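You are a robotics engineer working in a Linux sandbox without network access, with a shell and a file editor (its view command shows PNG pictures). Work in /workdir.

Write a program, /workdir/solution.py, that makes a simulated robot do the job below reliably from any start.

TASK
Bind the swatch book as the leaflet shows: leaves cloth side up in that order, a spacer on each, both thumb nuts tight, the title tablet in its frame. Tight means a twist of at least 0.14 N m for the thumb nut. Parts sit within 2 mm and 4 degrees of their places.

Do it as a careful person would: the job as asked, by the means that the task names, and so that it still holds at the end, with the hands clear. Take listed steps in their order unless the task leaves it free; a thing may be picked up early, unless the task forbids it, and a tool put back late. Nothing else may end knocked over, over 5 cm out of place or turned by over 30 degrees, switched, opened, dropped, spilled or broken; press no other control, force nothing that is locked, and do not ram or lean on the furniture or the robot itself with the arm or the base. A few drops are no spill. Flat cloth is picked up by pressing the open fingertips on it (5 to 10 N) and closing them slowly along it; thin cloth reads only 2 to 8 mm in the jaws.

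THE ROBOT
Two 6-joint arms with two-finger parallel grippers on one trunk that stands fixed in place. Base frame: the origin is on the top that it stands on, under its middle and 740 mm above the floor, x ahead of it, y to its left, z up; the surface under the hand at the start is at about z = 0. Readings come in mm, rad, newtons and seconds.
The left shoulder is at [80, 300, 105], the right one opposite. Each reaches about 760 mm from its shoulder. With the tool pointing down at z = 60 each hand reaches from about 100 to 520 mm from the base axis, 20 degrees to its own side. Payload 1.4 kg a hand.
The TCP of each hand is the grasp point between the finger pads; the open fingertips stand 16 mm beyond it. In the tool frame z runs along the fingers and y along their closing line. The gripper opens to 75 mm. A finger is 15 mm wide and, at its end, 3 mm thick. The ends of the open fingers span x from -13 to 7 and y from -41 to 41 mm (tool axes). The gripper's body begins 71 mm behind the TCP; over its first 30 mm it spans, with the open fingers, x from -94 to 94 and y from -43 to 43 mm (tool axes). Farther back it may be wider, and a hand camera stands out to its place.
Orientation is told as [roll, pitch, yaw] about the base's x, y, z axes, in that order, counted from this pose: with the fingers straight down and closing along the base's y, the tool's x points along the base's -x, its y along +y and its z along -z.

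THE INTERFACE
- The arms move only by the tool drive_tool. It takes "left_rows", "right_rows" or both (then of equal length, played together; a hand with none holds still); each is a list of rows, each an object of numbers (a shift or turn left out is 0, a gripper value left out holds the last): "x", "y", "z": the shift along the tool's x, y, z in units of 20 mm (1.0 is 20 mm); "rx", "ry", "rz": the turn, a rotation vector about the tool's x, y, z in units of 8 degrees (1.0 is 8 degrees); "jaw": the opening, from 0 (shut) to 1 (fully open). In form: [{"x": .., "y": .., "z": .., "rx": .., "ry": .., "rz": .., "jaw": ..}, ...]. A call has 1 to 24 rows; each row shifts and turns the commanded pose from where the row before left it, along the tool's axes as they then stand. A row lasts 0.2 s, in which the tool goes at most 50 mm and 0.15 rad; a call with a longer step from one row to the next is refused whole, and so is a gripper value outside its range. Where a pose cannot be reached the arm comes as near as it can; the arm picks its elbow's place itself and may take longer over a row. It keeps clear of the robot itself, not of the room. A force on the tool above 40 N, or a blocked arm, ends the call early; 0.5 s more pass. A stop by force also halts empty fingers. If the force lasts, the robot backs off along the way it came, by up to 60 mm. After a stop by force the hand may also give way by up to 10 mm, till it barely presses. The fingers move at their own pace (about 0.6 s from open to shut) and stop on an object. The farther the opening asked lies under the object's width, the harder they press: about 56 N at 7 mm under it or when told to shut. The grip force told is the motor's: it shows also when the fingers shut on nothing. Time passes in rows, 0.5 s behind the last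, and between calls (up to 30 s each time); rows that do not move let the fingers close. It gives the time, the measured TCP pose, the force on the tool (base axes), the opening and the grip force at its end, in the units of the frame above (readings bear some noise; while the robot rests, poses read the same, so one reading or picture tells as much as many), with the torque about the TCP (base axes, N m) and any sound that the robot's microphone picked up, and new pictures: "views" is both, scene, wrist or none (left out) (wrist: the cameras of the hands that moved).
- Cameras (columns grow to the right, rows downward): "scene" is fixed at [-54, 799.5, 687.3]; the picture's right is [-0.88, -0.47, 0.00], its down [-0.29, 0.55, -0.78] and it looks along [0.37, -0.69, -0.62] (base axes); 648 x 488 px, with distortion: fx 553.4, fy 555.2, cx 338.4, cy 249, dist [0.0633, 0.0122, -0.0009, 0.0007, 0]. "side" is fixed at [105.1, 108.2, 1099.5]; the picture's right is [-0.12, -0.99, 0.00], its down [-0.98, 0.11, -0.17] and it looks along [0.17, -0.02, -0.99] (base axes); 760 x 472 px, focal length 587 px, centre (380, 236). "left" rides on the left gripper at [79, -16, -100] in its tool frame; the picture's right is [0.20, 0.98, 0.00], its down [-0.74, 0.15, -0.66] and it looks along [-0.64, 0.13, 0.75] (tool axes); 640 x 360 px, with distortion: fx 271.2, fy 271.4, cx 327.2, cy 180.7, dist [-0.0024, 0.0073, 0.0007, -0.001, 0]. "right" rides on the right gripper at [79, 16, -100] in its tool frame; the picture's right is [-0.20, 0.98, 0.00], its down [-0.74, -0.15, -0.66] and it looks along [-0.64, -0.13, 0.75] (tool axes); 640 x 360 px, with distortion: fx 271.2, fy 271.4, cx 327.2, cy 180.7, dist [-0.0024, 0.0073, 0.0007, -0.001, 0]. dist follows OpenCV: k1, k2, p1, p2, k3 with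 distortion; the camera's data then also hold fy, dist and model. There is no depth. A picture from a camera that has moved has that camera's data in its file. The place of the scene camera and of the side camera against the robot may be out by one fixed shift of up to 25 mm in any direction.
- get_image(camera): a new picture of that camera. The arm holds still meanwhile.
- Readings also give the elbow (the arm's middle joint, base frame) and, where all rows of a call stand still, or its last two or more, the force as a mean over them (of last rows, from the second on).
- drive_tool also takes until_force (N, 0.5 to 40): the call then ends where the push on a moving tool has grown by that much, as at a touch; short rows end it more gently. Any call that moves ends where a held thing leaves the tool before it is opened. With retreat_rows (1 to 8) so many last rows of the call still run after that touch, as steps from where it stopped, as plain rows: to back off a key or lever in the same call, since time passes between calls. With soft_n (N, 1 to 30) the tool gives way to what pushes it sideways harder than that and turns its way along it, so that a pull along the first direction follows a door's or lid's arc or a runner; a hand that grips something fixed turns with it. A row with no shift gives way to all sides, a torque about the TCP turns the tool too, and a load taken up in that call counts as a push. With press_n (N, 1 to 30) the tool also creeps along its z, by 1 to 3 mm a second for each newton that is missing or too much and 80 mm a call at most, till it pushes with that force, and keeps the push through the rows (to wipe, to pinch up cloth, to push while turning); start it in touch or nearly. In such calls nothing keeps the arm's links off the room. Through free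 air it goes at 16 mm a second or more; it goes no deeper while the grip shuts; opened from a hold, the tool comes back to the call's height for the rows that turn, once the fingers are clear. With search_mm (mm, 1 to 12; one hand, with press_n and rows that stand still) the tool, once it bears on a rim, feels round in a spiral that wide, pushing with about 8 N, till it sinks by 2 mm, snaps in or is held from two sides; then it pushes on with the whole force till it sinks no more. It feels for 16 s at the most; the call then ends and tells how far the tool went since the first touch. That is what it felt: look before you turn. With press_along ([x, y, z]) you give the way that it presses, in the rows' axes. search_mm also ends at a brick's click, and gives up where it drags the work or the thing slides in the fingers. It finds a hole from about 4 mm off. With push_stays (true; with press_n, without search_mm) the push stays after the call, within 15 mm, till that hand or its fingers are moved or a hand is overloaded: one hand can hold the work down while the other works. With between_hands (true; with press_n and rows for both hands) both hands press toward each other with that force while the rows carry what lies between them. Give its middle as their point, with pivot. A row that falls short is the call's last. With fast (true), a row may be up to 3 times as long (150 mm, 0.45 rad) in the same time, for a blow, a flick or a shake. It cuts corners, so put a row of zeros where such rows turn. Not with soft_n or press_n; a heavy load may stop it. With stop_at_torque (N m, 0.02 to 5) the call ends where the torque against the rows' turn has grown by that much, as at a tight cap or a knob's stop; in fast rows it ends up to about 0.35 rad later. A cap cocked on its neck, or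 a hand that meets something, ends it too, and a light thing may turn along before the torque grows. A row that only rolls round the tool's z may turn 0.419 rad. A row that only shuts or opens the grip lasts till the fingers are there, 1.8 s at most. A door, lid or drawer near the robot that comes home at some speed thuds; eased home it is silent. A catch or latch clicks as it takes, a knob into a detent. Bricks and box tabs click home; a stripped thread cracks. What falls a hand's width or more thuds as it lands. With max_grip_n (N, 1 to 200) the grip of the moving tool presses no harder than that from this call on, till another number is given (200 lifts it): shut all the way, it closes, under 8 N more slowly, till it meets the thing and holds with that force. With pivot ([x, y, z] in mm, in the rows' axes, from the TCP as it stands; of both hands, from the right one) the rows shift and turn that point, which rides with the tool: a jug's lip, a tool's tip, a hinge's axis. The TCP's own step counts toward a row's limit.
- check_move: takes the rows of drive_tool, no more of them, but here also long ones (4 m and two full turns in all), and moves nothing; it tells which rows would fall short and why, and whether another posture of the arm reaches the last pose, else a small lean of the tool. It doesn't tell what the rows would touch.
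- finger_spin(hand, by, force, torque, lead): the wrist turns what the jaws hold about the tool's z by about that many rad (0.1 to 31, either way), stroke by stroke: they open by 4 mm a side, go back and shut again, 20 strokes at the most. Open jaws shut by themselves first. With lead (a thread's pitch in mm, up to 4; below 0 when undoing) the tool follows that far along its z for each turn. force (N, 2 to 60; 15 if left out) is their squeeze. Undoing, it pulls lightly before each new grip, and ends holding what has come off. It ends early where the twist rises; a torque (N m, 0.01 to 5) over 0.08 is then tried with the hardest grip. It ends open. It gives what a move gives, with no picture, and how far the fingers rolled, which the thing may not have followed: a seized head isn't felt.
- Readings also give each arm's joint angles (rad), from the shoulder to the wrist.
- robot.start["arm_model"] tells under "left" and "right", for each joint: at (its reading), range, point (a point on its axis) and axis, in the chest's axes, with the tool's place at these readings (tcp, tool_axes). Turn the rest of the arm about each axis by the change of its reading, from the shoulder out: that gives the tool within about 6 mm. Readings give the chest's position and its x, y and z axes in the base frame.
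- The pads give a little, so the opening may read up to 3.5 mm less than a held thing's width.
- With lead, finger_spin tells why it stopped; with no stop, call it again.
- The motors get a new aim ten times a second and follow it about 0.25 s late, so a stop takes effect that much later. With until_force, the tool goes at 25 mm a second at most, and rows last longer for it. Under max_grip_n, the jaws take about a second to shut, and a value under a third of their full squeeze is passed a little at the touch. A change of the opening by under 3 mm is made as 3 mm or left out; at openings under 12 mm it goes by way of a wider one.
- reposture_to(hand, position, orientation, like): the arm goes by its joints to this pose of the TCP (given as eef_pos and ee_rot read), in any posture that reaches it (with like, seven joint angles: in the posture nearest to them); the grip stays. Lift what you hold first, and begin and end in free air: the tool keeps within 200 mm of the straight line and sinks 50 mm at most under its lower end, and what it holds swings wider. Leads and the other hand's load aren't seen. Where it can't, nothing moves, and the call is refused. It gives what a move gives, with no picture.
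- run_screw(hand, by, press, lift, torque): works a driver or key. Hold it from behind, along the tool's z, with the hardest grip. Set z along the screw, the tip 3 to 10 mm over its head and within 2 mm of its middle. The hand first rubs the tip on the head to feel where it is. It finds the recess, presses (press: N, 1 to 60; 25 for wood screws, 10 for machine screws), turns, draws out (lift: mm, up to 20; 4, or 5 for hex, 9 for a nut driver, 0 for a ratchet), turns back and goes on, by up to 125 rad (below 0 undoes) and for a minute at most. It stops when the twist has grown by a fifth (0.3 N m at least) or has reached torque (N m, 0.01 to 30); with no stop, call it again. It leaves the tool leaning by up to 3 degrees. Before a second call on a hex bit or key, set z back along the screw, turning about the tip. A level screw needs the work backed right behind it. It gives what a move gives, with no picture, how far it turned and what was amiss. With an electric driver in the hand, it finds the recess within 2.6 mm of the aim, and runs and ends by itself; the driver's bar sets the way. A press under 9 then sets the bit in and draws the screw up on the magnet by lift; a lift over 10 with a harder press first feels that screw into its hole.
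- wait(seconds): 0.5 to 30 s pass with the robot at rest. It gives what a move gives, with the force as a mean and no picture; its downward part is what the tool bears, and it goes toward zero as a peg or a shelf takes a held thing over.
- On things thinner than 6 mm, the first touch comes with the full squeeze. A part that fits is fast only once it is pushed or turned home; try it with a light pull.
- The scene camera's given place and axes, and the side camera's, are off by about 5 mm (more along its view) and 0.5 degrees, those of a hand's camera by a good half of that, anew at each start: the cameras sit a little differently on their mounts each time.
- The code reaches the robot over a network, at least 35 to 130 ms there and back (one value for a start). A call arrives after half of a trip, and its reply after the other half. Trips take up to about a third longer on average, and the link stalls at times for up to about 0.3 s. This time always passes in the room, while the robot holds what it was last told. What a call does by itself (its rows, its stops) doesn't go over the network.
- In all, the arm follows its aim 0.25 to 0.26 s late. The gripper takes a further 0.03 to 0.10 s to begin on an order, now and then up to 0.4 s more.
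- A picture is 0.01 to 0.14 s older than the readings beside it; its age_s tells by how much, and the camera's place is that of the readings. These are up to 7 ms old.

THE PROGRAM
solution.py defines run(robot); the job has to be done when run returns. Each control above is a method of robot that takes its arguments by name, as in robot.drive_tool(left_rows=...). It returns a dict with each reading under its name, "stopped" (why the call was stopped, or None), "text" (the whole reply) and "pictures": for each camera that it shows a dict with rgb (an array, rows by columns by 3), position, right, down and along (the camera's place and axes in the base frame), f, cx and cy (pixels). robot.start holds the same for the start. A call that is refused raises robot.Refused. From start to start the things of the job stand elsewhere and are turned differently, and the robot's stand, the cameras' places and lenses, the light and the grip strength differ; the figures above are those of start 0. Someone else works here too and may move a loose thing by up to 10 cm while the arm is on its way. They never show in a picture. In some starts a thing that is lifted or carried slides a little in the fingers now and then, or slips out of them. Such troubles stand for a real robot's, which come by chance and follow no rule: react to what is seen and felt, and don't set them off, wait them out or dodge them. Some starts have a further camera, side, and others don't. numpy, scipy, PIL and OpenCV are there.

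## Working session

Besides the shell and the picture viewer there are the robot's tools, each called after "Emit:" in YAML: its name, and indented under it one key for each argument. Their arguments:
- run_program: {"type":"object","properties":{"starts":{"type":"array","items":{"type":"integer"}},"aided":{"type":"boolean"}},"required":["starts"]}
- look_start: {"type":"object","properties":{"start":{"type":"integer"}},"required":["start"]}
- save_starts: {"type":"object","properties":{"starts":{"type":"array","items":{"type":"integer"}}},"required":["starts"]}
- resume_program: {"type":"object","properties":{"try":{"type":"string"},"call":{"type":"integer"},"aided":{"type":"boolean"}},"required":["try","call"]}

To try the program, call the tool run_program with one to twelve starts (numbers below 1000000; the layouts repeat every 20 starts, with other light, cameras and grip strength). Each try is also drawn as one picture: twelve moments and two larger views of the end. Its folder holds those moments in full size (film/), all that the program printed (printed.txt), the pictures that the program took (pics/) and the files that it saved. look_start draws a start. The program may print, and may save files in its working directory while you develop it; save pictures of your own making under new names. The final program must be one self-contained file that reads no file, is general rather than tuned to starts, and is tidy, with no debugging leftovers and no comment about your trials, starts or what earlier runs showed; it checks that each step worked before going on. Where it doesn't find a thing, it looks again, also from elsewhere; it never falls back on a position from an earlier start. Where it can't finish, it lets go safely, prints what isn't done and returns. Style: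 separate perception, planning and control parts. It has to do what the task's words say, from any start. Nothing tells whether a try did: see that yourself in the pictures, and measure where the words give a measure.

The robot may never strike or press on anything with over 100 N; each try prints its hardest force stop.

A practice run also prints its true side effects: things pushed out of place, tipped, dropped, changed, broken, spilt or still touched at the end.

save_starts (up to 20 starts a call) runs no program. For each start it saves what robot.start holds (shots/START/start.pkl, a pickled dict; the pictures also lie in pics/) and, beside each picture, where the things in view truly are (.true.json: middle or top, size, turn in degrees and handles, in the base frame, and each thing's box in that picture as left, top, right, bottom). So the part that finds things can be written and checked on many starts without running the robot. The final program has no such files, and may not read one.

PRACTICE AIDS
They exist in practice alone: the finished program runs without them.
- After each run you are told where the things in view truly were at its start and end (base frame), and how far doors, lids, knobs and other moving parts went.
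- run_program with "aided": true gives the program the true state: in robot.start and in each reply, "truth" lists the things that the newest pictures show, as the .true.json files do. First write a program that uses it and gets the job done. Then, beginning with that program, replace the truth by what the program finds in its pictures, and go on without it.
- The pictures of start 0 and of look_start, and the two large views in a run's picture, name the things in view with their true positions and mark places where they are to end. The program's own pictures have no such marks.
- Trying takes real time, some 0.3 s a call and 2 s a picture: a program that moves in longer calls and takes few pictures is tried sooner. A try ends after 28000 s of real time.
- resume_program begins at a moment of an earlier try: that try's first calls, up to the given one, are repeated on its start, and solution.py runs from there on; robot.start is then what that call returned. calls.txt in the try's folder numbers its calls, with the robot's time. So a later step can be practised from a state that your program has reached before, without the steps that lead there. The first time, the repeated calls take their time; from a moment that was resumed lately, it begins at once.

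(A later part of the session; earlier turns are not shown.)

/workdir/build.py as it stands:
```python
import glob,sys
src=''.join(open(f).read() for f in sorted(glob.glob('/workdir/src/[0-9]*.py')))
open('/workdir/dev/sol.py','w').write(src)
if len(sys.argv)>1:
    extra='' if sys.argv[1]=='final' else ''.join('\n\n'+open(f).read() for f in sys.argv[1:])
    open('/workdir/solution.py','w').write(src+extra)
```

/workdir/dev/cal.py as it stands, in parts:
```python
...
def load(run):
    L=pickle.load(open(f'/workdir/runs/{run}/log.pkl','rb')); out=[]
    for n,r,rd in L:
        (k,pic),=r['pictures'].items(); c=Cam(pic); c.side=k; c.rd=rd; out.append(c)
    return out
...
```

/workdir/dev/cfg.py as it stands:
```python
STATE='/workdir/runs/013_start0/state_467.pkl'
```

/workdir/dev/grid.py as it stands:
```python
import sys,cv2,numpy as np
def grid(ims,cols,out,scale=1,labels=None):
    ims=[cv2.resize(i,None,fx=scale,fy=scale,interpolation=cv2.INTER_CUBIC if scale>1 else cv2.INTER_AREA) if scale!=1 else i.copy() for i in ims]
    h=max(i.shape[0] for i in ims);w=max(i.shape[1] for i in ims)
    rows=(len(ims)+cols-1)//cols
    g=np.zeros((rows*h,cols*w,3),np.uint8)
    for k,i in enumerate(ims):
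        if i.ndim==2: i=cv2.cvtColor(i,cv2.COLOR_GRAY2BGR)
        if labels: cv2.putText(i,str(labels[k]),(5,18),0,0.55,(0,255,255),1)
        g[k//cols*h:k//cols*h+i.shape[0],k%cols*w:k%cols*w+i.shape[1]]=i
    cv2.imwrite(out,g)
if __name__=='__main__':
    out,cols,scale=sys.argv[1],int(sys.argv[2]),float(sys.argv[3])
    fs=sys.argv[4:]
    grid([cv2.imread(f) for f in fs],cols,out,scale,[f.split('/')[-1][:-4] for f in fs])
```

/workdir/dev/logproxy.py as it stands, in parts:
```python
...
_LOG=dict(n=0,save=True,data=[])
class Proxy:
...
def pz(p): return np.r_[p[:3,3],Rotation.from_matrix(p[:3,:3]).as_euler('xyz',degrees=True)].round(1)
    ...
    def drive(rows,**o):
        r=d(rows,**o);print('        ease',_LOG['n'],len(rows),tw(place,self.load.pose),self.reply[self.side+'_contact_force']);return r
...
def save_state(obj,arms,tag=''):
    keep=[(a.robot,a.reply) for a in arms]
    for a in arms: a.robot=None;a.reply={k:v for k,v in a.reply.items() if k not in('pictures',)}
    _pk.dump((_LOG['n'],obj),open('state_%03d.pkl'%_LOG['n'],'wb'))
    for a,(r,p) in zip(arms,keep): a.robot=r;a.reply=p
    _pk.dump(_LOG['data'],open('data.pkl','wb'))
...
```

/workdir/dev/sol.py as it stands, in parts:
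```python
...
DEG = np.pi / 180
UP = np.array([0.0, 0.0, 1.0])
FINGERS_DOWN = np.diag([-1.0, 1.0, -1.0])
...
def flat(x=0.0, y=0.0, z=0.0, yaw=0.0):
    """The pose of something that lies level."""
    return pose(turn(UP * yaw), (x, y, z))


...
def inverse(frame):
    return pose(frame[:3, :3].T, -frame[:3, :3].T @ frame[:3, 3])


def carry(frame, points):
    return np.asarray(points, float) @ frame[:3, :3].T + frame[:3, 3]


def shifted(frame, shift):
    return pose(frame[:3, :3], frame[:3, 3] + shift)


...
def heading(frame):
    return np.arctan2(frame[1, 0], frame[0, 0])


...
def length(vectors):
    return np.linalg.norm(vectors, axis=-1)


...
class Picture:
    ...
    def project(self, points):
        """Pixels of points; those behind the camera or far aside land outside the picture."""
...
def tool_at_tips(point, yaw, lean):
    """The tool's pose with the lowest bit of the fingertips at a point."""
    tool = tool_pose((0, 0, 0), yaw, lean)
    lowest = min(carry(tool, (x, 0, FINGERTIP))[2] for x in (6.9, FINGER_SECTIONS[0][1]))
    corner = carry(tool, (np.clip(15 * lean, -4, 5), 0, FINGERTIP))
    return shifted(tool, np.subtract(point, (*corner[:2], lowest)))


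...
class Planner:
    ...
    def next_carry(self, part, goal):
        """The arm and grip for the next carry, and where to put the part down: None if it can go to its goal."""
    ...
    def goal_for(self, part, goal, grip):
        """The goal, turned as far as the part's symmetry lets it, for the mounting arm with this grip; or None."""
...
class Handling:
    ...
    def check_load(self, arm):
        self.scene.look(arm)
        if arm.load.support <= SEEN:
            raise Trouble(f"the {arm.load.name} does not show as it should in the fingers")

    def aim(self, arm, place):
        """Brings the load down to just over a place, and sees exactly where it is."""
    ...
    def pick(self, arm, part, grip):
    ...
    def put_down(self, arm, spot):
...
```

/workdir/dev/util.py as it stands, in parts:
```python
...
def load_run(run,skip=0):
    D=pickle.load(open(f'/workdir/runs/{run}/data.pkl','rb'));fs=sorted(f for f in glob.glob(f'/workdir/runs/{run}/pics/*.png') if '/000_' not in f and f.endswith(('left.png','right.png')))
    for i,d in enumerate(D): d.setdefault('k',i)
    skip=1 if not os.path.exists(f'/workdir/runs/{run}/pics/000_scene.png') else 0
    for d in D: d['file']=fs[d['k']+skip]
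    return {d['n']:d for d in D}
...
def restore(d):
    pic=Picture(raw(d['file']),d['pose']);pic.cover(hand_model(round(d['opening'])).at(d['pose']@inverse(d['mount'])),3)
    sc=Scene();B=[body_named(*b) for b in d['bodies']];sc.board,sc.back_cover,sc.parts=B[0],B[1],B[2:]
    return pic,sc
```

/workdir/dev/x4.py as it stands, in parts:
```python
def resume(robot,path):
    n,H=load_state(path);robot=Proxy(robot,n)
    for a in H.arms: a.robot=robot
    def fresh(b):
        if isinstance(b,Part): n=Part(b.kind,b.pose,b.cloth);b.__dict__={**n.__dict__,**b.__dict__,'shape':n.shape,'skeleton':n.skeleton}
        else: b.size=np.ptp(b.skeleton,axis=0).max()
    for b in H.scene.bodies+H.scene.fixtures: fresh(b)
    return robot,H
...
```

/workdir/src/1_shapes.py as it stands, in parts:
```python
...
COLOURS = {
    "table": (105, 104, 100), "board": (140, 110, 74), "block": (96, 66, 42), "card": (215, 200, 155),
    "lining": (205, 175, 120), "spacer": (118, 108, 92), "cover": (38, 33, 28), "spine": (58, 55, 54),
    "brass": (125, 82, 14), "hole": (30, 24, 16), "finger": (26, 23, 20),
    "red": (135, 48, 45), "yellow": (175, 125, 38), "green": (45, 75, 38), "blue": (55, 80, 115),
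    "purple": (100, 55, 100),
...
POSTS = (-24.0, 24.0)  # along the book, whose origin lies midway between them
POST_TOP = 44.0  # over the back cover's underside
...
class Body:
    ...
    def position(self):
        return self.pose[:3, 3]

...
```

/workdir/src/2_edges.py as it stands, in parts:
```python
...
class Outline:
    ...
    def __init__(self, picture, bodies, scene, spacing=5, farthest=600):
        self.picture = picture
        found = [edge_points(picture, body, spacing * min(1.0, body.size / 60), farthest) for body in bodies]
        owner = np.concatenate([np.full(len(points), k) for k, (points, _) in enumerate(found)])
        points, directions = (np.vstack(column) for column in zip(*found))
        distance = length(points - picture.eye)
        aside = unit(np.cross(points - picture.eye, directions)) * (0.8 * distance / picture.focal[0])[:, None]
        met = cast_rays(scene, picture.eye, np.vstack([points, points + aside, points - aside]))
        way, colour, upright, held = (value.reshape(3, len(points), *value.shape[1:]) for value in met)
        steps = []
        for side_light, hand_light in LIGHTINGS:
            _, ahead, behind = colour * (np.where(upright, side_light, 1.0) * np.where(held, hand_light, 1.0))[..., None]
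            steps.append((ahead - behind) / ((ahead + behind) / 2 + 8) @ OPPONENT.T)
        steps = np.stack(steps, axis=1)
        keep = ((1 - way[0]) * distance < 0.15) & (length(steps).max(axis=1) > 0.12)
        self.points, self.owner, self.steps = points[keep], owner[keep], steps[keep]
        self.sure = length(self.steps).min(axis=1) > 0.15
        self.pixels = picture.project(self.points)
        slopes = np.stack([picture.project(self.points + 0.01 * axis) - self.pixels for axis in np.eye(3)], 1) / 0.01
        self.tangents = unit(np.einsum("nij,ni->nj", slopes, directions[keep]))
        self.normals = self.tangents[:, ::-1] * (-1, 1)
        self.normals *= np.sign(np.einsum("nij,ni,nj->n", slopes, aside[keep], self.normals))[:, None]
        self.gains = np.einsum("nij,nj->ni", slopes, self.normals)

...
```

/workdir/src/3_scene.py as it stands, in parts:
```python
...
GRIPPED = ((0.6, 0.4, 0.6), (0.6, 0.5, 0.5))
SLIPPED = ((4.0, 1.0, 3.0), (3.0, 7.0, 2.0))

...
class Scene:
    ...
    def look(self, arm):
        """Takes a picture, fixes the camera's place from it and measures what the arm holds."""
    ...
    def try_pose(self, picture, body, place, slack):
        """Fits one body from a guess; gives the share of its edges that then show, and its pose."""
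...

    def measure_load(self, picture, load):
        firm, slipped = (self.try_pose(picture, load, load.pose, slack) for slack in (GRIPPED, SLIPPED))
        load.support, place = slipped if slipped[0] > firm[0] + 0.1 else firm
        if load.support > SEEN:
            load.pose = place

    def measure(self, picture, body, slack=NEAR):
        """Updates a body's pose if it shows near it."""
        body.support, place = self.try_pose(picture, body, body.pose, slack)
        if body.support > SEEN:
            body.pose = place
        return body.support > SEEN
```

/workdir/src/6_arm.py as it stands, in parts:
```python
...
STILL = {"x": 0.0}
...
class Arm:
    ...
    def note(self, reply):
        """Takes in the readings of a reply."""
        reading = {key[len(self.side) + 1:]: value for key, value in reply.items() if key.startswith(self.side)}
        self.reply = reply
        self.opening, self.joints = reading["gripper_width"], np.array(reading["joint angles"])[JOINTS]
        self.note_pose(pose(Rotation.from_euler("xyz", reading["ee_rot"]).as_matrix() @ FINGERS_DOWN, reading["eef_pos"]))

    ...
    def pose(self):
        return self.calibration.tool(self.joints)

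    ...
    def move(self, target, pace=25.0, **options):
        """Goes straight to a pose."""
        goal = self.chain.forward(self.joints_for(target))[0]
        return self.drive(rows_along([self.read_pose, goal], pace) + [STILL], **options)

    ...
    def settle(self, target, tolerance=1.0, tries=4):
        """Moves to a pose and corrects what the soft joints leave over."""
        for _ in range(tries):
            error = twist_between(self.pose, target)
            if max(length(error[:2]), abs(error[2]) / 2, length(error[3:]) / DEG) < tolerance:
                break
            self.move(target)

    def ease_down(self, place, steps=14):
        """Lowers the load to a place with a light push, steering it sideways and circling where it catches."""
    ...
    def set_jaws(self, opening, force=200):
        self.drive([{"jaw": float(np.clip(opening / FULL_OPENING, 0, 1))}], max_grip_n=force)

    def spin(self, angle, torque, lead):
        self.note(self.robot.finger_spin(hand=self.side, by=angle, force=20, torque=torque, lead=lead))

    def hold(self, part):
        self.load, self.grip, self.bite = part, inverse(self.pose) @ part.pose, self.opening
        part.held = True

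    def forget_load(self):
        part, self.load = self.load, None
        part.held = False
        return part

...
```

```bash
cd /workdir && cat > dev/n2.py <<'E'
from util import *
D=load_run('014_start0')
ims=[]
for n in (474,479,485,490,492,512,535,543):
    pic,sc=restore(D[n])
    nuts=[b for b in sc.parts if b.name=='nut']
    tool=D[n]['pose']@inverse(D[n]['mount'])
    b=min(nuts,key=lambda b:length(b.position-tool[:3,3]))
    c=pic.project(carry(b.pose,(0,0,7))).astype(int)
    im=np.clip((pic.rgb[...,::-1]/255)**0.6*255,0,255).astype(np.uint8)[c[1]-36:c[1]+36,c[0]-40:c[0]+40]
    ims.append(cv2.resize(im,None,fx=5,fy=5,interpolation=cv2.INTER_CUBIC))
cv2.imwrite('/workdir/v/a.png',np.vstack([np.hstack(ims[:4]),np.hstack(ims[4:])]))
E
python build.py && cd dev && python n2.py; cd ..; cut -c1-300 runs/014_start0/printed.txt | tail -42
```

```text
right_mean force: [-0.2, 0.25, -0.11]
right_ft_torque: [0.0, 0.01, -0.01]
right_gripper_width: 67.2
right_grasp_force: 0.0
right_joint angles: [-0.251, -0.063, 0.0, 1.773, 1.44, 1.623, 0.017]
right_elbow: [63.0, -301.1, 368.9]
chest position: [-0.1, -0.1, 105.0]
chest axes: [[1.0, 0.0, 0.0], [0.0, 1.0, 0.0], [0.0, 0.0, 1.0]]
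fingers rolled: 0.0
strokes: 0
stopped: the jaws are shut, and hold nothing
  look 559 left tool [326.6 123.2  67.2] innov [ 0.09  0.02 -0.03  0.13  0.   -0.03] n 990 sup 0.69 t1.0 F [-0.2, -0.2, 0.2]
      measure nut sup 0.28 [330.4 123.9  49.9  -0.1   0.1 -33.5] d [0. 0. 0. 0. 0. 0.] mid [330.4 123.9  56.9] TRUE [312.0, 116.0, 49.0] yaw 28.0 tilt 175
  look 562 left tool [325.9 123.8  94.7] innov [-0.06  0.1  -0.19  0.17 -0.02  0.03] n 867 sup 0.73 t0.9 F [-0.1, -0.1, -0.7]
      measure nut sup 0.39 [330.4 123.9  49.9  -0.1   0.1 -33.5] d [0. 0. 0. 0. 0. 0.] mid [330.4 123.9  56.9] TRUE [312.0, 116.0, 49.0] yaw 28.0 tilt 175
562 == pick left tablet t 856.8
  look 566 left tool [454.7 169.9  72. ] innov [-0.13 -0.28  0.87  0.26  0.29  0.15] n 1366 sup 0.80 t1.0 F [0.2, -0.8, 1.8]
      measure tablet sup 0.99 [455.1 170.7  14.    0.   -0.  -89.8] d [ 0.06  0.74  0.   -0.   -0.    0.16] mid [455.1 170.7  16.5] TRUE [455.0, 170.0, 17.0] yaw -90.0 tilt 0
  look 568 left tool [455.4 170.1  45.3] innov [ 0.08  0.16 -0.1   0.07  0.19 -0.  ] n 1385 sup 0.84 t1.0 F [1.1, -0.5, 0.7]
      measure tablet sup 1.00 [455.2 170.8  14.    0.   -0.  -89.7] d [ 0.09  0.09  0.   -0.   -0.    0.15] mid [455.2 170.8  16.5] TRUE [455.0, 170.0, 17.0] yaw -90.0 tilt 0
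      jaws 572 21.0 32.6
  look 574 left tool [454.7 171.9  45.4] innov [ 0.29  0.3  -0.22  0.08  0.04 -0.01] n 1337 sup 0.86 t1.1 F [0.1, 0.2, -1.0]
      load tablet sup 1.00 [454.7 171.6  29.1  -0.4   0.1 -89.3] dgrip [-1.15 -0.45 -0.51 -0.17 -0.2  -0.12] mid [454.8 171.6  31.6] TRUE [455.0, 171.0, 31.0] yaw -90.0 tilt 1
574 == seat left tablet t 872.9
  look 577 left tool [332.2  45.5  88.9] innov [ 0.11  0.03 -0.89  0.21  0.02 -0.09] n 283 sup 0.91 t0.5 F [3.6, -3.2, 0.4]
      load tablet sup 1.00 [332.2  45.2  72.5   0.3   0.  -90.2] dgrip [ 0.04 -0.09  0.02 -0.11  0.06  0.14] mid [332.2  45.2  75. ] TRUE [332.0, 45.0, 75.0] yaw -91.0 tilt 0
  look 580 left tool [329.5  47.6  67.2] innov [ 0.46  0.87 -0.27  0.12  0.    0.01] n 337 sup 0.90 t0.5 F [0.8, -1.1, -0.3]
      load tablet sup 1.00 [329.6  47.4  50.9   0.3  -0.  -90.3] dgrip [-0.05 -0.01 -0.03 -0.07 -0.15  0.18] mid [329.6  47.4  53.4] TRUE [330.0, 48.0, 54.0] yaw -90.0 tilt 0
        ease start [ 0.03 -0.86  7.16 -0.29 -0.54 -0.07]
        ease 582 3 [-0.91  0.31  5.37 -0.05  0.03  0.01] [0.4, 0.7, 1.0]
        ease 583 3 [-0.69  0.1   3.78 -0.06 -0.08  0.01] [-1.0, 1.8, 0.0]
        ease 584 3 [-0.99  0.29  2.3   0.23  0.26  0.03] [-2.1, 1.7, -0.6]
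        ease 585 3 [-0.43  0.33  1.96  0.    0.15  0.13] [3.0, -3.1, 4.9]
        ease 586 10 [-0.39  0.4   1.89 -0.11  0.03  0.13] [0.5, -1.2, 3.7]
        ease 587 10 [-0.55  0.06  1.83  0.12  0.14 -0.15] [0.5, -0.7, 4.1]
        ease 588 10 [-0.44  0.23  1.86  0.    0.14 -0.1 ] [0.8, -0.1, 3.3]
        ease 589 10 [-0.13  0.34  1.86  0.    0.13 -0.1 ] [-0.6, -0.5, 3.7]
        ease 590 10 [-0.39  0.12  1.87 -0.   -0.08  0.07] [0.9, -2.1, 3.9]
  look 591 left tool [328.6  47.1  61. ] innov [-0.08  0.04  0.11  0.1   0.21 -0.13] n 335 sup 0.81 t0.5 F [0.9, -2.1, 3.9]
      load tablet sup 1.00 [328.2  46.7  44.8  -0.1   0.  -90.3] dgrip [-0.02 -0.06 -0.03 -0.04 -0.08  0.02] mid [328.2  46.7  47.3] TRUE [328.0, 47.0, 47.0] yaw -90.0 tilt 1
  look 594 left tool [329.4  44.5  90.5] innov [-0.06 -0.49 -0.32 -0.03  0.17 -0.06] n 398 sup 0.65 t0.5 F [0.0, 0.0, -1.6]
      measure tablet sup 0.91 [328.8  46.5  42.   -1.6  -0.7 -89.9] d [-0.27 -0.07 -0.2  -0.69  1.62  0.31] mid [328.8  46.6  44.5] TRUE [328.0, 47.0, 45.0] yaw -90.0 tilt 10
```

View /workdir/v/a.png

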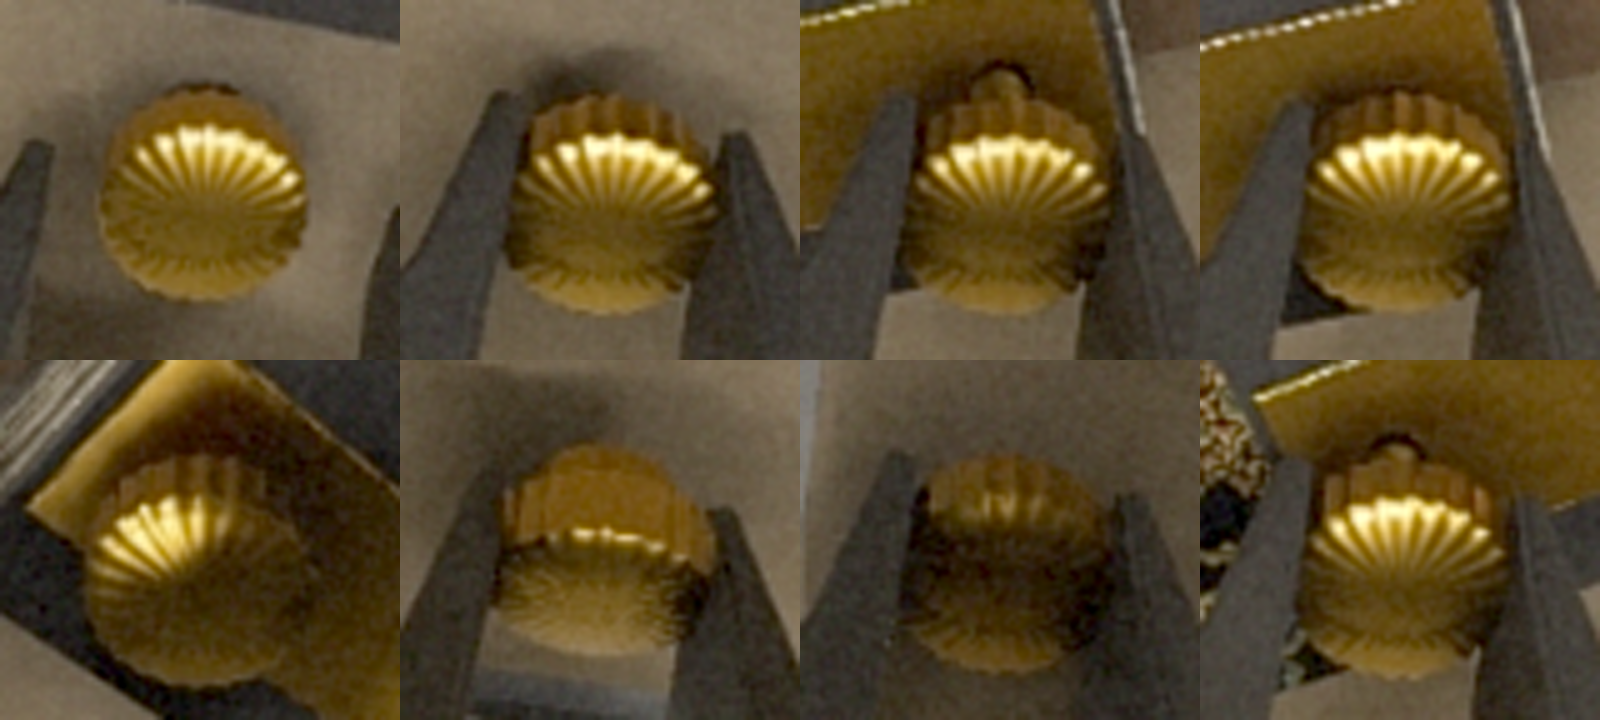

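```bash
cd /workdir && python - <<'E'
import re
p='src/2_edges.py';s=open(p).read()
s=s.replace("""        keep = ((1 - way[0]) * distance < 0.15) & (length(steps).max(axis=1) > 0.12)
""","""        mirrored = np.all(colour[1:] == COLOURS["brass"], axis=(0, 2))  # brass on brass shows only reflections
        keep = ((1 - way[0]) * distance < 0.15) & (length(steps).max(axis=1) > 0.12) & ~mirrored
""")
open(p,'w').write(s)
p='src/3_scene.py';s=open(p).read()
s=s.replace("""    def measure_load(self, picture, load):
""","""    def measure_load(self, picture, load):
        if load.kind == "nut":  # its distance from the camera hardly shows, so it is only watched for sliding
            load.support, place = self.try_pose(picture, load, load.pose, SLID)
            load.slide = length(place[:3, 3] - load.position)
            return
""").replace("""SLIPPED = (""","""SLID = ((0.3, 0.3, 3.0), (0.5, 0.5, 0.01))
SLIPPED = (""")
open(p,'w').write(s)
p='src/6_arm.py';s=open(p).read()
s=s.replace("""    def spin(self, angle, torque, lead):
        self.note(self.robot.finger_spin(hand=self.side, by=angle, force=20, torque=torque, lead=lead))
""","""    def roll(self, angle, pace=0.4, **options):
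        \"\"\"Turns the wrist alone, clockwise as seen from behind the fingers.\"\"\"
        count = int(abs(angle) / pace) + 1
        return self.drive([{"rz": float(angle / count / (8 * DEG))}] * count, **options)
""").replace("""        self.load, self.grip, self.bite = part, inverse(self.pose) @ part.pose, self.opening
""","""        self.load, self.grip, self.bite = part, inverse(self.pose) @ part.pose, self.opening
        self.grip = shifted(self.grip, (0, -carry(self.grip, part.middle)[1], 0))  # the jaws centre it
""")
open(p,'w').write(s)
E
cat > dev/x6.py <<'E'
def _nut_truth():
    T=_LOG.get('truth') or []
    T=T.get('things',T) if isinstance(T,dict) else T
    return [t for t in T if 'nut' in t['name'] and t['centre'][2]>30][:2]
def screw(self,arm,goal,grip_n,fast_torque):
    tips = shifted(goal, UP * (self.scene.back_cover.position[2] + POST_TOP - goal[2, 3]))
    self.aim(arm, tips)
    arm.ease_down(shifted(tips, UP * -3), 7)
    self.check_load(arm);print('slide',arm.load.slide,_nut_truth())
    nut=arm.load;grip=arm.grip
    def tell(tag):
        r=arm.reply;print('   ',tag,_LOG['n'],'t',r['t'],'j6 %.3f'%arm.joints[5],'tool',pz(arm.pose),'F',r['left_contact_force'],'T',r['left_ft_torque'],'w',r['left_gripper_width'],r['left_grasp_force'],r['stopped'])
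    axis=goal[:3,3]
    for k in range(12):
        free=arm.roll(arm.joints[5]+1.95,stop_at_torque=fast_torque);tell('stroke')
        if not free: break
        if arm.load: arm.forget_load()
        arm.set_jaws(32);tell('open')
        arm.roll(arm.joints[5]-1.95);tell('back')
        yaw=heading(arm.pose@pose(FINGERS_DOWN))
        target=tool_at_tips(axis+(0,0,5),yaw,0)
        arm.settle(target,0.8,2);tell('settled')
        pic=self.scene.look(arm);nut.pose=flat(*axis[:2],nut.position[2]);self.scene.measure(pic,nut,((0.3,0.3,2),(.1,.1,.01)))
        arm.set_jaws(0,grip_n);tell('shut')
    print(arm.reply['text'])
    arm.drive([STILL]*2);tell('still')
    self.scene.look(arm);print(_nut_truth())
    if arm.load: arm.forget_load()
    arm.set_jaws(0,200);tell('hard')
    for k in range(4):
        free=arm.roll(min(0.5,arm.joints[5]+2.05),0.03,stop_at_torque=0.15);tell('slow')
        arm.drive([STILL]*2);tell('still')
        self.scene.look(arm);print(_nut_truth())
        if not free: break
    arm.set_jaws(35);tell('open')
    arm.move(shifted(arm.pose, UP * 30), 15)
    self.scene.measure(self.scene.look(arm), nut, ((0.5, 0.5, 3), (.1, .1, 0.01)));print(_nut_truth())
def run(robot):
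    robot,H=resume(robot,STATE);scene,P,arms=H.scene,H.planner,H.arms
    print(arms[0].chain.limits)
    try:
      for k,(g,t) in enumerate(((15,0.1),(35,0.12))):
        part=max([p for p in scene.parts if p.name=='nut' and not p.fitted],key=lambda p:p.position[1])
        while not part.fitted:
            save_state(H,arms)
            goal=scene.back_cover.pose@flat(POSTS[k],0,37)
            arm,grip,spot=P.next_carry(part,goal)
            H.pick(arm,part,grip);print('slide',part.slide)
            if spot is not None: H.put_down(arm,spot)
            else: screw(H,arm,P.goal_for(part,goal,arm.grip),g,t);part.fitted=True
    except Exception: _tb.print_exc(file=_sys.stdout)
    save_state(H,arms)
E
python build.py dev/logproxy.py dev/x6.py dev/cfg.py
```

```text
(no output)
```

Emit:
resume_program:
  try: "013_start0"
  call: 467
  aided: true

```text
start 0: the program crashed; ended at 580 s after 0 calls; force stops 0; side effects: none; picture: runs/015_start0/film.png
truly, at the start (base frame, mm): red swatch leaf middle [410.0, -215.0, 17.0], turned 0.0 degrees; card spacer middle [255.0, 470.0, 16.0], turned -90.0 degrees; yellow swatch leaf middle [410.0, 305.0, 17.0], turned 0.0 degrees; card spacer middle [255.0, 360.0, 16.0], turned -90.0 degrees; green swatch leaf middle [410.0, -305.0, 17.0], turned 0.0 degrees; card spacer middle [255.0, 250.0, 16.0], turned -90.0 degrees; blue swatch leaf middle [410.0, 485.0, 17.0], turned 0.0 degrees; card spacer middle [255.0, -180.0, 16.0], turned -90.0 degrees; purple swatch leaf middle [410.0, 395.0, 17.0], turned 0.0 degrees; card spacer middle [255.0, -290.0, 16.0], turned -90.0 degrees; front cover middle [412.0, -125.0, 18.0], turned 0.0 degrees; title tablet middle [455.0, 170.0, 17.0], turned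 -90.0 degrees; thumb nut middle [472.0, 90.0, 13.0], turned 7.0 degrees; thumb nut middle [391.0, 118.0, 13.0], turned 172.0 degrees; binding board middle [370.0, 90.0, 7.0], turned -90.0 degrees; back cover middle [330.0, 88.0, 28.0], turned -90.0 degrees
truly, at the end (base frame, mm): red swatch leaf middle [329.0, 90.0, 13.0], turned -90.0 degrees; card spacer middle [329.0, 148.0, 14.0], turned 90.0 degrees; yellow swatch leaf middle [329.0, 90.0, 18.0], turned -90.0 degrees; card spacer middle [330.0, 147.0, 19.0], turned -90.0 degrees; green swatch leaf middle [329.0, 90.0, 23.0], turned -90.0 degrees; card spacer middle [329.0, 147.0, 25.0], turned -90.0 degrees; blue swatch leaf middle [329.0, 91.0, 29.0], turned -90.0 degrees; card spacer middle [330.0, 147.0, 30.0], turned -91.0 degrees; purple swatch leaf middle [330.0, 90.0, 34.0], turned -90.0 degrees; card spacer middle [330.0, 147.0, 36.0], turned -90.0 degrees; front cover middle [329.0, 89.0, 41.0], turned -90.0 degrees; title tablet middle [455.0, 170.0, 17.0], turned -90.0 degrees; thumb nut middle [472.0, 90.0, 13.0], turned 7.0 degrees; thumb nut middle [391.0, 118.0, 13.0], turned 172.0 degrees; back cover middle [330.0, 88.0, 28.0], turned -90.0 degrees; binding board middle [370.0, 90.0, 7.0], turned -90.0 degrees
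Traceback (most recent call last):
  File "solution.py", line 1287, in run
    robot,H=resume(robot,STATE);scene,P,arms=H.scene,H.planner,H.arms
            ^^^^^^
NameError: name 'resume' is not defined
```

```bash
cd /workdir && head -9 dev/x4.py >> dev/logproxy.py && tail -12 dev/logproxy.py | cut -c1-150; sed -i 1,8d dev/x4.py; head -3 dev/x4.py | cut -c1-100
```

```text
for _k,_v in list(globals().items()):
    if isinstance(_v,type) and _v.__module__==__name__: _v.__module__='sol';setattr(_m,_k,_v)
def load_state(path): return _pk.load(open(path,'rb'))
def resume(robot,path):
    n,H=load_state(path);robot=Proxy(robot,n)
    for a in H.arms: a.robot=robot
    def fresh(b):
        if isinstance(b,Part): n=Part(b.kind,b.pose,b.cloth);b.__dict__={**n.__dict__,**b.__dict__,'shape':n.shape,'skeleton':n.skeleton}
        else: b.size=np.ptp(b.skeleton,axis=0).max()
    for b in H.scene.bodies+H.scene.fixtures: fresh(b)
    return robot,H
def run(robot):
def run(robot):
    robot,H=resume(robot,STATE);scene,P,arms=H.scene,H.planner,H.arms
    order=[]
```

```bash
cd /workdir && sed -i '$ d' dev/logproxy.py && python build.py dev/logproxy.py dev/x6.py dev/cfg.py && python -c "import ast;ast.parse(open('solution.py').read())"
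```

```text
(no output)
```

Emit:
resume_program:
  try: "013_start0"
  call: 467
  aided: true

```text
start 0: the program ran to its end; ended at 620 s after 28 calls; force stops 0; side effects: sw nut1 is still touched; picture: runs/016_start0/film.png
truly, at the start (base frame, mm): red swatch leaf middle [410.0, -215.0, 17.0], turned 0.0 degrees; card spacer middle [255.0, 470.0, 16.0], turned -90.0 degrees; yellow swatch leaf middle [410.0, 305.0, 17.0], turned 0.0 degrees; card spacer middle [255.0, 360.0, 16.0], turned -90.0 degrees; green swatch leaf middle [410.0, -305.0, 17.0], turned 0.0 degrees; card spacer middle [255.0, 250.0, 16.0], turned -90.0 degrees; blue swatch leaf middle [410.0, 485.0, 17.0], turned 0.0 degrees; card spacer middle [255.0, -180.0, 16.0], turned -90.0 degrees; purple swatch leaf middle [410.0, 395.0, 17.0], turned 0.0 degrees; card spacer middle [255.0, -290.0, 16.0], turned -90.0 degrees; front cover middle [412.0, -125.0, 18.0], turned 0.0 degrees; title tablet middle [455.0, 170.0, 17.0], turned -90.0 degrees; thumb nut middle [472.0, 90.0, 13.0], turned 7.0 degrees; thumb nut middle [391.0, 118.0, 13.0], turned 172.0 degrees; binding board middle [370.0, 90.0, 7.0], turned -90.0 degrees; back cover middle [330.0, 88.0, 28.0], turned -90.0 degrees
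truly, at the end (base frame, mm): red swatch leaf middle [330.0, 90.0, 13.0], turned -90.0 degrees; card spacer middle [330.0, 148.0, 14.0], turned 90.0 degrees; yellow swatch leaf middle [330.0, 90.0, 18.0], turned -90.0 degrees; card spacer middle [330.0, 147.0, 19.0], turned -90.0 degrees; green swatch leaf middle [329.0, 90.0, 23.0], turned -90.0 degrees; card spacer middle [330.0, 147.0, 25.0], turned -90.0 degrees; blue swatch leaf middle [330.0, 91.0, 29.0], turned -90.0 degrees; card spacer middle [330.0, 147.0, 30.0], turned -89.0 degrees; purple swatch leaf middle [331.0, 90.0, 34.0], turned -89.0 degrees; card spacer middle [329.0, 147.0, 35.0], turned -90.0 degrees; front cover middle [330.0, 89.0, 41.0], turned -89.0 degrees; title tablet middle [455.0, 170.0, 17.0], turned -90.0 degrees; thumb nut middle [472.0, 90.0, 13.0], turned 7.0 degrees; thumb nut middle [329.0, 172.0, 55.0], turned 136.0 degrees; back cover middle [330.0, 89.0, 28.0], turned -90.0 degrees; binding board middle [370.0, 90.0, 7.0], turned -90.0 degrees
-0.5, 1.0, 0.3]
      measure nut sup 0.75 [390.  117.6   6.    0.   -0.   -0. ] d [-0.64 -0.12 -0.    0.    0.   -0.  ] mid [390.  117.6  13. ] TRUE [391.0, 118.0, 13.0] yaw 172.0 tilt 0
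      jaws 478 20.7 32.8
  look 480 left tool [388.8 119.3  40.8] innov [ 0.19  0.26  0.07 -0.11  0.05  0.  ] n 537 sup 0.85 t0.8 F [-0.1, 0.0, -1.1]
      load nut sup 0.64 [388.8 119.4  21.4   0.1   0.4  -0. ] dgrip [ 0. -0. -0.  0. -0. -0.] mid [388.9 119.4  28.4] TRUE [390.0, 120.0, 28.0] yaw 172.0 tilt 1
slide 0.7129915550316177
  look 483 left tool [330.7 169.8  90.6] innov [-0.64 -0.15  0.22 -0.03  0.01  0.06] n 1125 sup 0.85 t0.8 F [5.0, -2.6, 1.6]
      load nut sup 0.76 [330.8 169.7  71.3  -0.2  -0.3 -25.5] dgrip [-0.  0. -0. -0. -0.  0.] mid [330.8 169.7  78.3] TRUE [331.0, 170.0, 78.0] yaw 146.0 tilt 0
  look 487 left tool [329.7 171.1  72.8] innov [ 0.09  0.07 -0.08 -0.09 -0.04 -0.07] n 1044 sup 0.87 t0.8 F [-0.8, 0.3, -0.2]
      load nut sup 0.60 [329.8 171.1  53.5  -0.    0.  -25.6] dgrip [-0. -0. -0.  0.  0. -0.] mid [329.8 171.1  60.5] TRUE [330.0, 171.0, 60.0] yaw 146.0 tilt 0
        ease start [-0.18  0.08  6.47  0.02  0.03 -0.1 ]
        ease 488 2 [ 0.93 -0.4   4.73  0.03 -0.14 -0.09] [-0.4, -0.5, 0.0]
        ease 489 3 [ 0.76 -0.13  1.45 -0.12 -0.2  -0.2 ] [3.5, -1.9, 1.5]
        ease 490 3 [ 0.76 -0.54  1.05 -0.12 -0.19 -0.09] [1.3, -0.3, 3.1]
        ease 491 3 [ 0.73 -0.54  0.98 -0.1  -0.38  0.14] [-0.1, -0.4, 4.0]
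        ease 492 11 [ 0.76 -0.58  0.81 -0.25 -0.44  0.08] [2.5, -2.2, 4.9]
        ease 493 10 [ 0.15 -0.86  0.85 -0.13 -0.18  0.03] [-2.8, 1.9, 3.1]
        ease 494 10 [ 0.53 -0.14  0.94 -0.18 -0.04  0.14] [1.9, -1.4, 4.4]
  look 495 left tool [330.5 171.1  67.1] innov [ 0.16  0.2  -0.2  -0.11 -0.04 -0.06] n 1170 sup 0.81 t0.8 F [1.9, -1.4, 4.4]
      load nut sup 0.48 [330.9 170.9  47.8  -0.2  -0.2 -25.4] dgrip [-0.  0.  0.  0.  0. -0.] mid [330.9 170.9  54.8] TRUE [329.0, 172.0, 55.0] yaw 136.0 tilt 0
Traceback (most recent call last):
  File "solution.py", line 1306, in run
    else: screw(H,arm,P.goal_for(part,goal,arm.grip),g,t);part.fitted=True
          ~~~~~^^^^^^^^^^^^^^^^^^^^^^^^^^^^^^^^^^^^^^^^^^
  File "solution.py", line 1265, in screw
    self.check_load(arm);print('slide',arm.load.slide,_nut_truth())
    ~~~~~~~~~~~~~~~^^^^^
  File "solution.py", line 1072, in check_load
    raise Trouble(f"the {arm.load.name} does not show as it should in the fingers")
sol.Trouble: the nut does not show as it should in the fingers
```

```bash
cd /workdir && python - <<'E'
p='dev/x6.py';s=open(p).read()
s=s.replace("arm.ease_down(shifted(tips, UP * -3), 7)\n    self.check_load(arm);","print('eased',arm.ease_down(shifted(tips, UP * -2), 7))\n    self.scene.look(arm);")
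open(p,'w').write(s)
E
python build.py dev/logproxy.py dev/x6.py dev/cfg.py; head -3 runs/016_start0/printed.txt
```

```text
[[-2.58  3.02]
 [-1.54  2.06]
 [ 0.03  3.05]
```

Emit:
resume_program:
  try: "013_start0"
  call: 467
  aided: true

```text
start 0: the program ran to its end; ended at 903 s after 220 calls; force stops 0; side effects: none; picture: runs/017_start0/film.png
truly, at the start (base frame, mm): red swatch leaf middle [410.0, -215.0, 17.0], turned 0.0 degrees; card spacer middle [255.0, 470.0, 16.0], turned -90.0 degrees; yellow swatch leaf middle [410.0, 305.0, 17.0], turned 0.0 degrees; card spacer middle [255.0, 360.0, 16.0], turned -90.0 degrees; green swatch leaf middle [410.0, -305.0, 17.0], turned 0.0 degrees; card spacer middle [255.0, 250.0, 16.0], turned -90.0 degrees; blue swatch leaf middle [410.0, 485.0, 17.0], turned 0.0 degrees; card spacer middle [255.0, -180.0, 16.0], turned -90.0 degrees; purple swatch leaf middle [410.0, 395.0, 17.0], turned 0.0 degrees; card spacer middle [255.0, -290.0, 16.0], turned -90.0 degrees; front cover middle [412.0, -125.0, 18.0], turned 0.0 degrees; title tablet middle [455.0, 170.0, 17.0], turned -90.0 degrees; thumb nut middle [472.0, 90.0, 13.0], turned 7.0 degrees; thumb nut middle [391.0, 118.0, 13.0], turned 172.0 degrees; binding board middle [370.0, 90.0, 7.0], turned -90.0 degrees; back cover middle [330.0, 88.0, 28.0], turned -90.0 degrees
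truly, at the end (base frame, mm): red swatch leaf middle [330.0, 90.0, 13.0], turned -90.0 degrees; card spacer middle [330.0, 148.0, 14.0], turned 91.0 degrees; yellow swatch leaf middle [330.0, 90.0, 18.0], turned -89.0 degrees; card spacer middle [330.0, 147.0, 19.0], turned -89.0 degrees; green swatch leaf middle [330.0, 90.0, 24.0], turned -90.0 degrees; card spacer middle [330.0, 147.0, 25.0], turned -90.0 degrees; blue swatch leaf middle [330.0, 91.0, 29.0], turned -90.0 degrees; card spacer middle [330.0, 147.0, 30.0], turned -89.0 degrees; purple swatch leaf middle [331.0, 91.0, 35.0], turned -89.0 degrees; card spacer middle [329.0, 148.0, 36.0], turned -90.0 degrees; front cover middle [331.0, 89.0, 41.0], turned -89.0 degrees; title tablet middle [455.0, 170.0, 17.0], turned -90.0 degrees; thumb nut middle [330.0, 124.0, 49.0], turned -43.0 degrees; thumb nut middle [330.0, 172.0, 49.0], turned 98.0 degrees; back cover middle [330.0, 89.0, 28.0], turned -90.0 degrees; binding board middle [370.0, 90.0, 7.0], turned -90.0 degrees
t position: [-0.1, -0.1, 105.0]
chest axes: [[1.0, 0.0, 0.0], [0.0, 1.0, 0.0], [0.0, 0.0, 1.0]]
stopped in row 10 (left hand): the torque grew by the amount asked; the commanded pose is now the measured one
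    still 679 t 895.5 j6 -1.598 tool [329.4 122.8  63.1 179.7   1.2  49.4] F [-0.9, 1.7, -0.9] T [0.08, 0.01, -0.04] w 21.0 31.5 None
  look 680 left tool [328.8 123.7  63.4] innov [-0.63  0.85  0.33  0.37 -0.34 -0.14] n 831 sup 0.70 t0.5 F [-0.9, 1.7, -0.9]
[{'name': 'thumb nut', 'centre': [330.0, 123.0, 49.0], 'size': [22.0, 22.0, 14.0], 'yaw': -42.0, 'tilt': 0, 'foot_top_z': [42.0, 56.0]}, {'name': 'thumb nut', 'centre': [329.0, 171.0, 49.0], 'size': [22.0, 22.0, 14.0], 'yaw': 99.0, 'tilt': 0, 'foot_top_z': [42.0, 56.0]}]
      jaws 681 21.0 54.9
    hard 681 t 897.5 j6 -1.597 tool [328.4 123.2  63.6 179.6   0.7  49.3] F [0.3, 0.5, -0.3] T [-0.03, -0.01, -0.08] w 21.0 54.9 None
   STOPPED 682 drive_tool stopped in row 4 (left hand): the torque grew by the amount asked; the commanded pose is now the measured one
    slow 682 t 898.8 j6 -1.619 tool [328.9 124.2  63.6 179.4   0.7  48.2] F [-0.4, 0.6, -0.8] T [0.18, 0.02, 0.0] w 21.0 54.8 stopped in row 4 (left hand): the torque grew by the amount asked; the commanded pose is now the measured one
    still 683 t 899.8 j6 -1.619 tool [328.9 124.1  63.6 179.4   0.7  48.2] F [-0.5, -0.1, 0.8] T [0.1, 0.01, 0.0] w 21.0 55.0 None
  look 684 left tool [328.8 123.9  63.5] innov [-0.1  -0.15 -0.09  0.19  0.03 -0.04] n 779 sup 0.75 t0.6 F [-0.5, -0.1, 0.8]
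[{'name': 'thumb nut', 'centre': [330.0, 124.0, 49.0], 'size': [22.0, 22.0, 14.0], 'yaw': -43.0, 'tilt': 0, 'foot_top_z': [42.0, 56.0]}, {'name': 'thumb nut', 'centre': [329.0, 172.0, 49.0], 'size': [22.0, 22.0, 14.0], 'yaw': 98.0, 'tilt': 0, 'foot_top_z': [42.0, 56.0]}]
    open 685 t 901.6 j6 -1.616 tool [328.4 123.6  63.7 179.5   0.7  48.3] F [-1.2, 2.2, -1.0] T [-0.03, -0.01, -0.05] w 34.8 0.1 None
  look 687 left tool [328.7 124.   91.6] innov [-0.33 -0.26 -0.3   0.17  0.07 -0.04] n 864 sup 0.74 t0.5 F [1.5, -0.9, -0.2]
      measure nut sup 1.00 [329.1 123.8  40.3  -0.   -0.    0. ] d [-0.88  0.77 -7.39 -0.01 -0.01  0.  ] mid [329.1 123.8  47.3] TRUE [330.0, 124.0, 49.0] yaw -43.0 tilt 0
[{'name': 'thumb nut', 'centre': [330.0, 124.0, 49.0], 'size': [22.0, 22.0, 14.0], 'yaw': -43.0, 'tilt': 0, 'foot_top_z': [42.0, 56.0]}, {'name': 'thumb nut', 'centre': [330.0, 172.0, 49.0], 'size': [22.0, 22.0, 14.0], 'yaw': 98.0, 'tilt': 0, 'foot_top_z': [42.0, 56.0]}]
```

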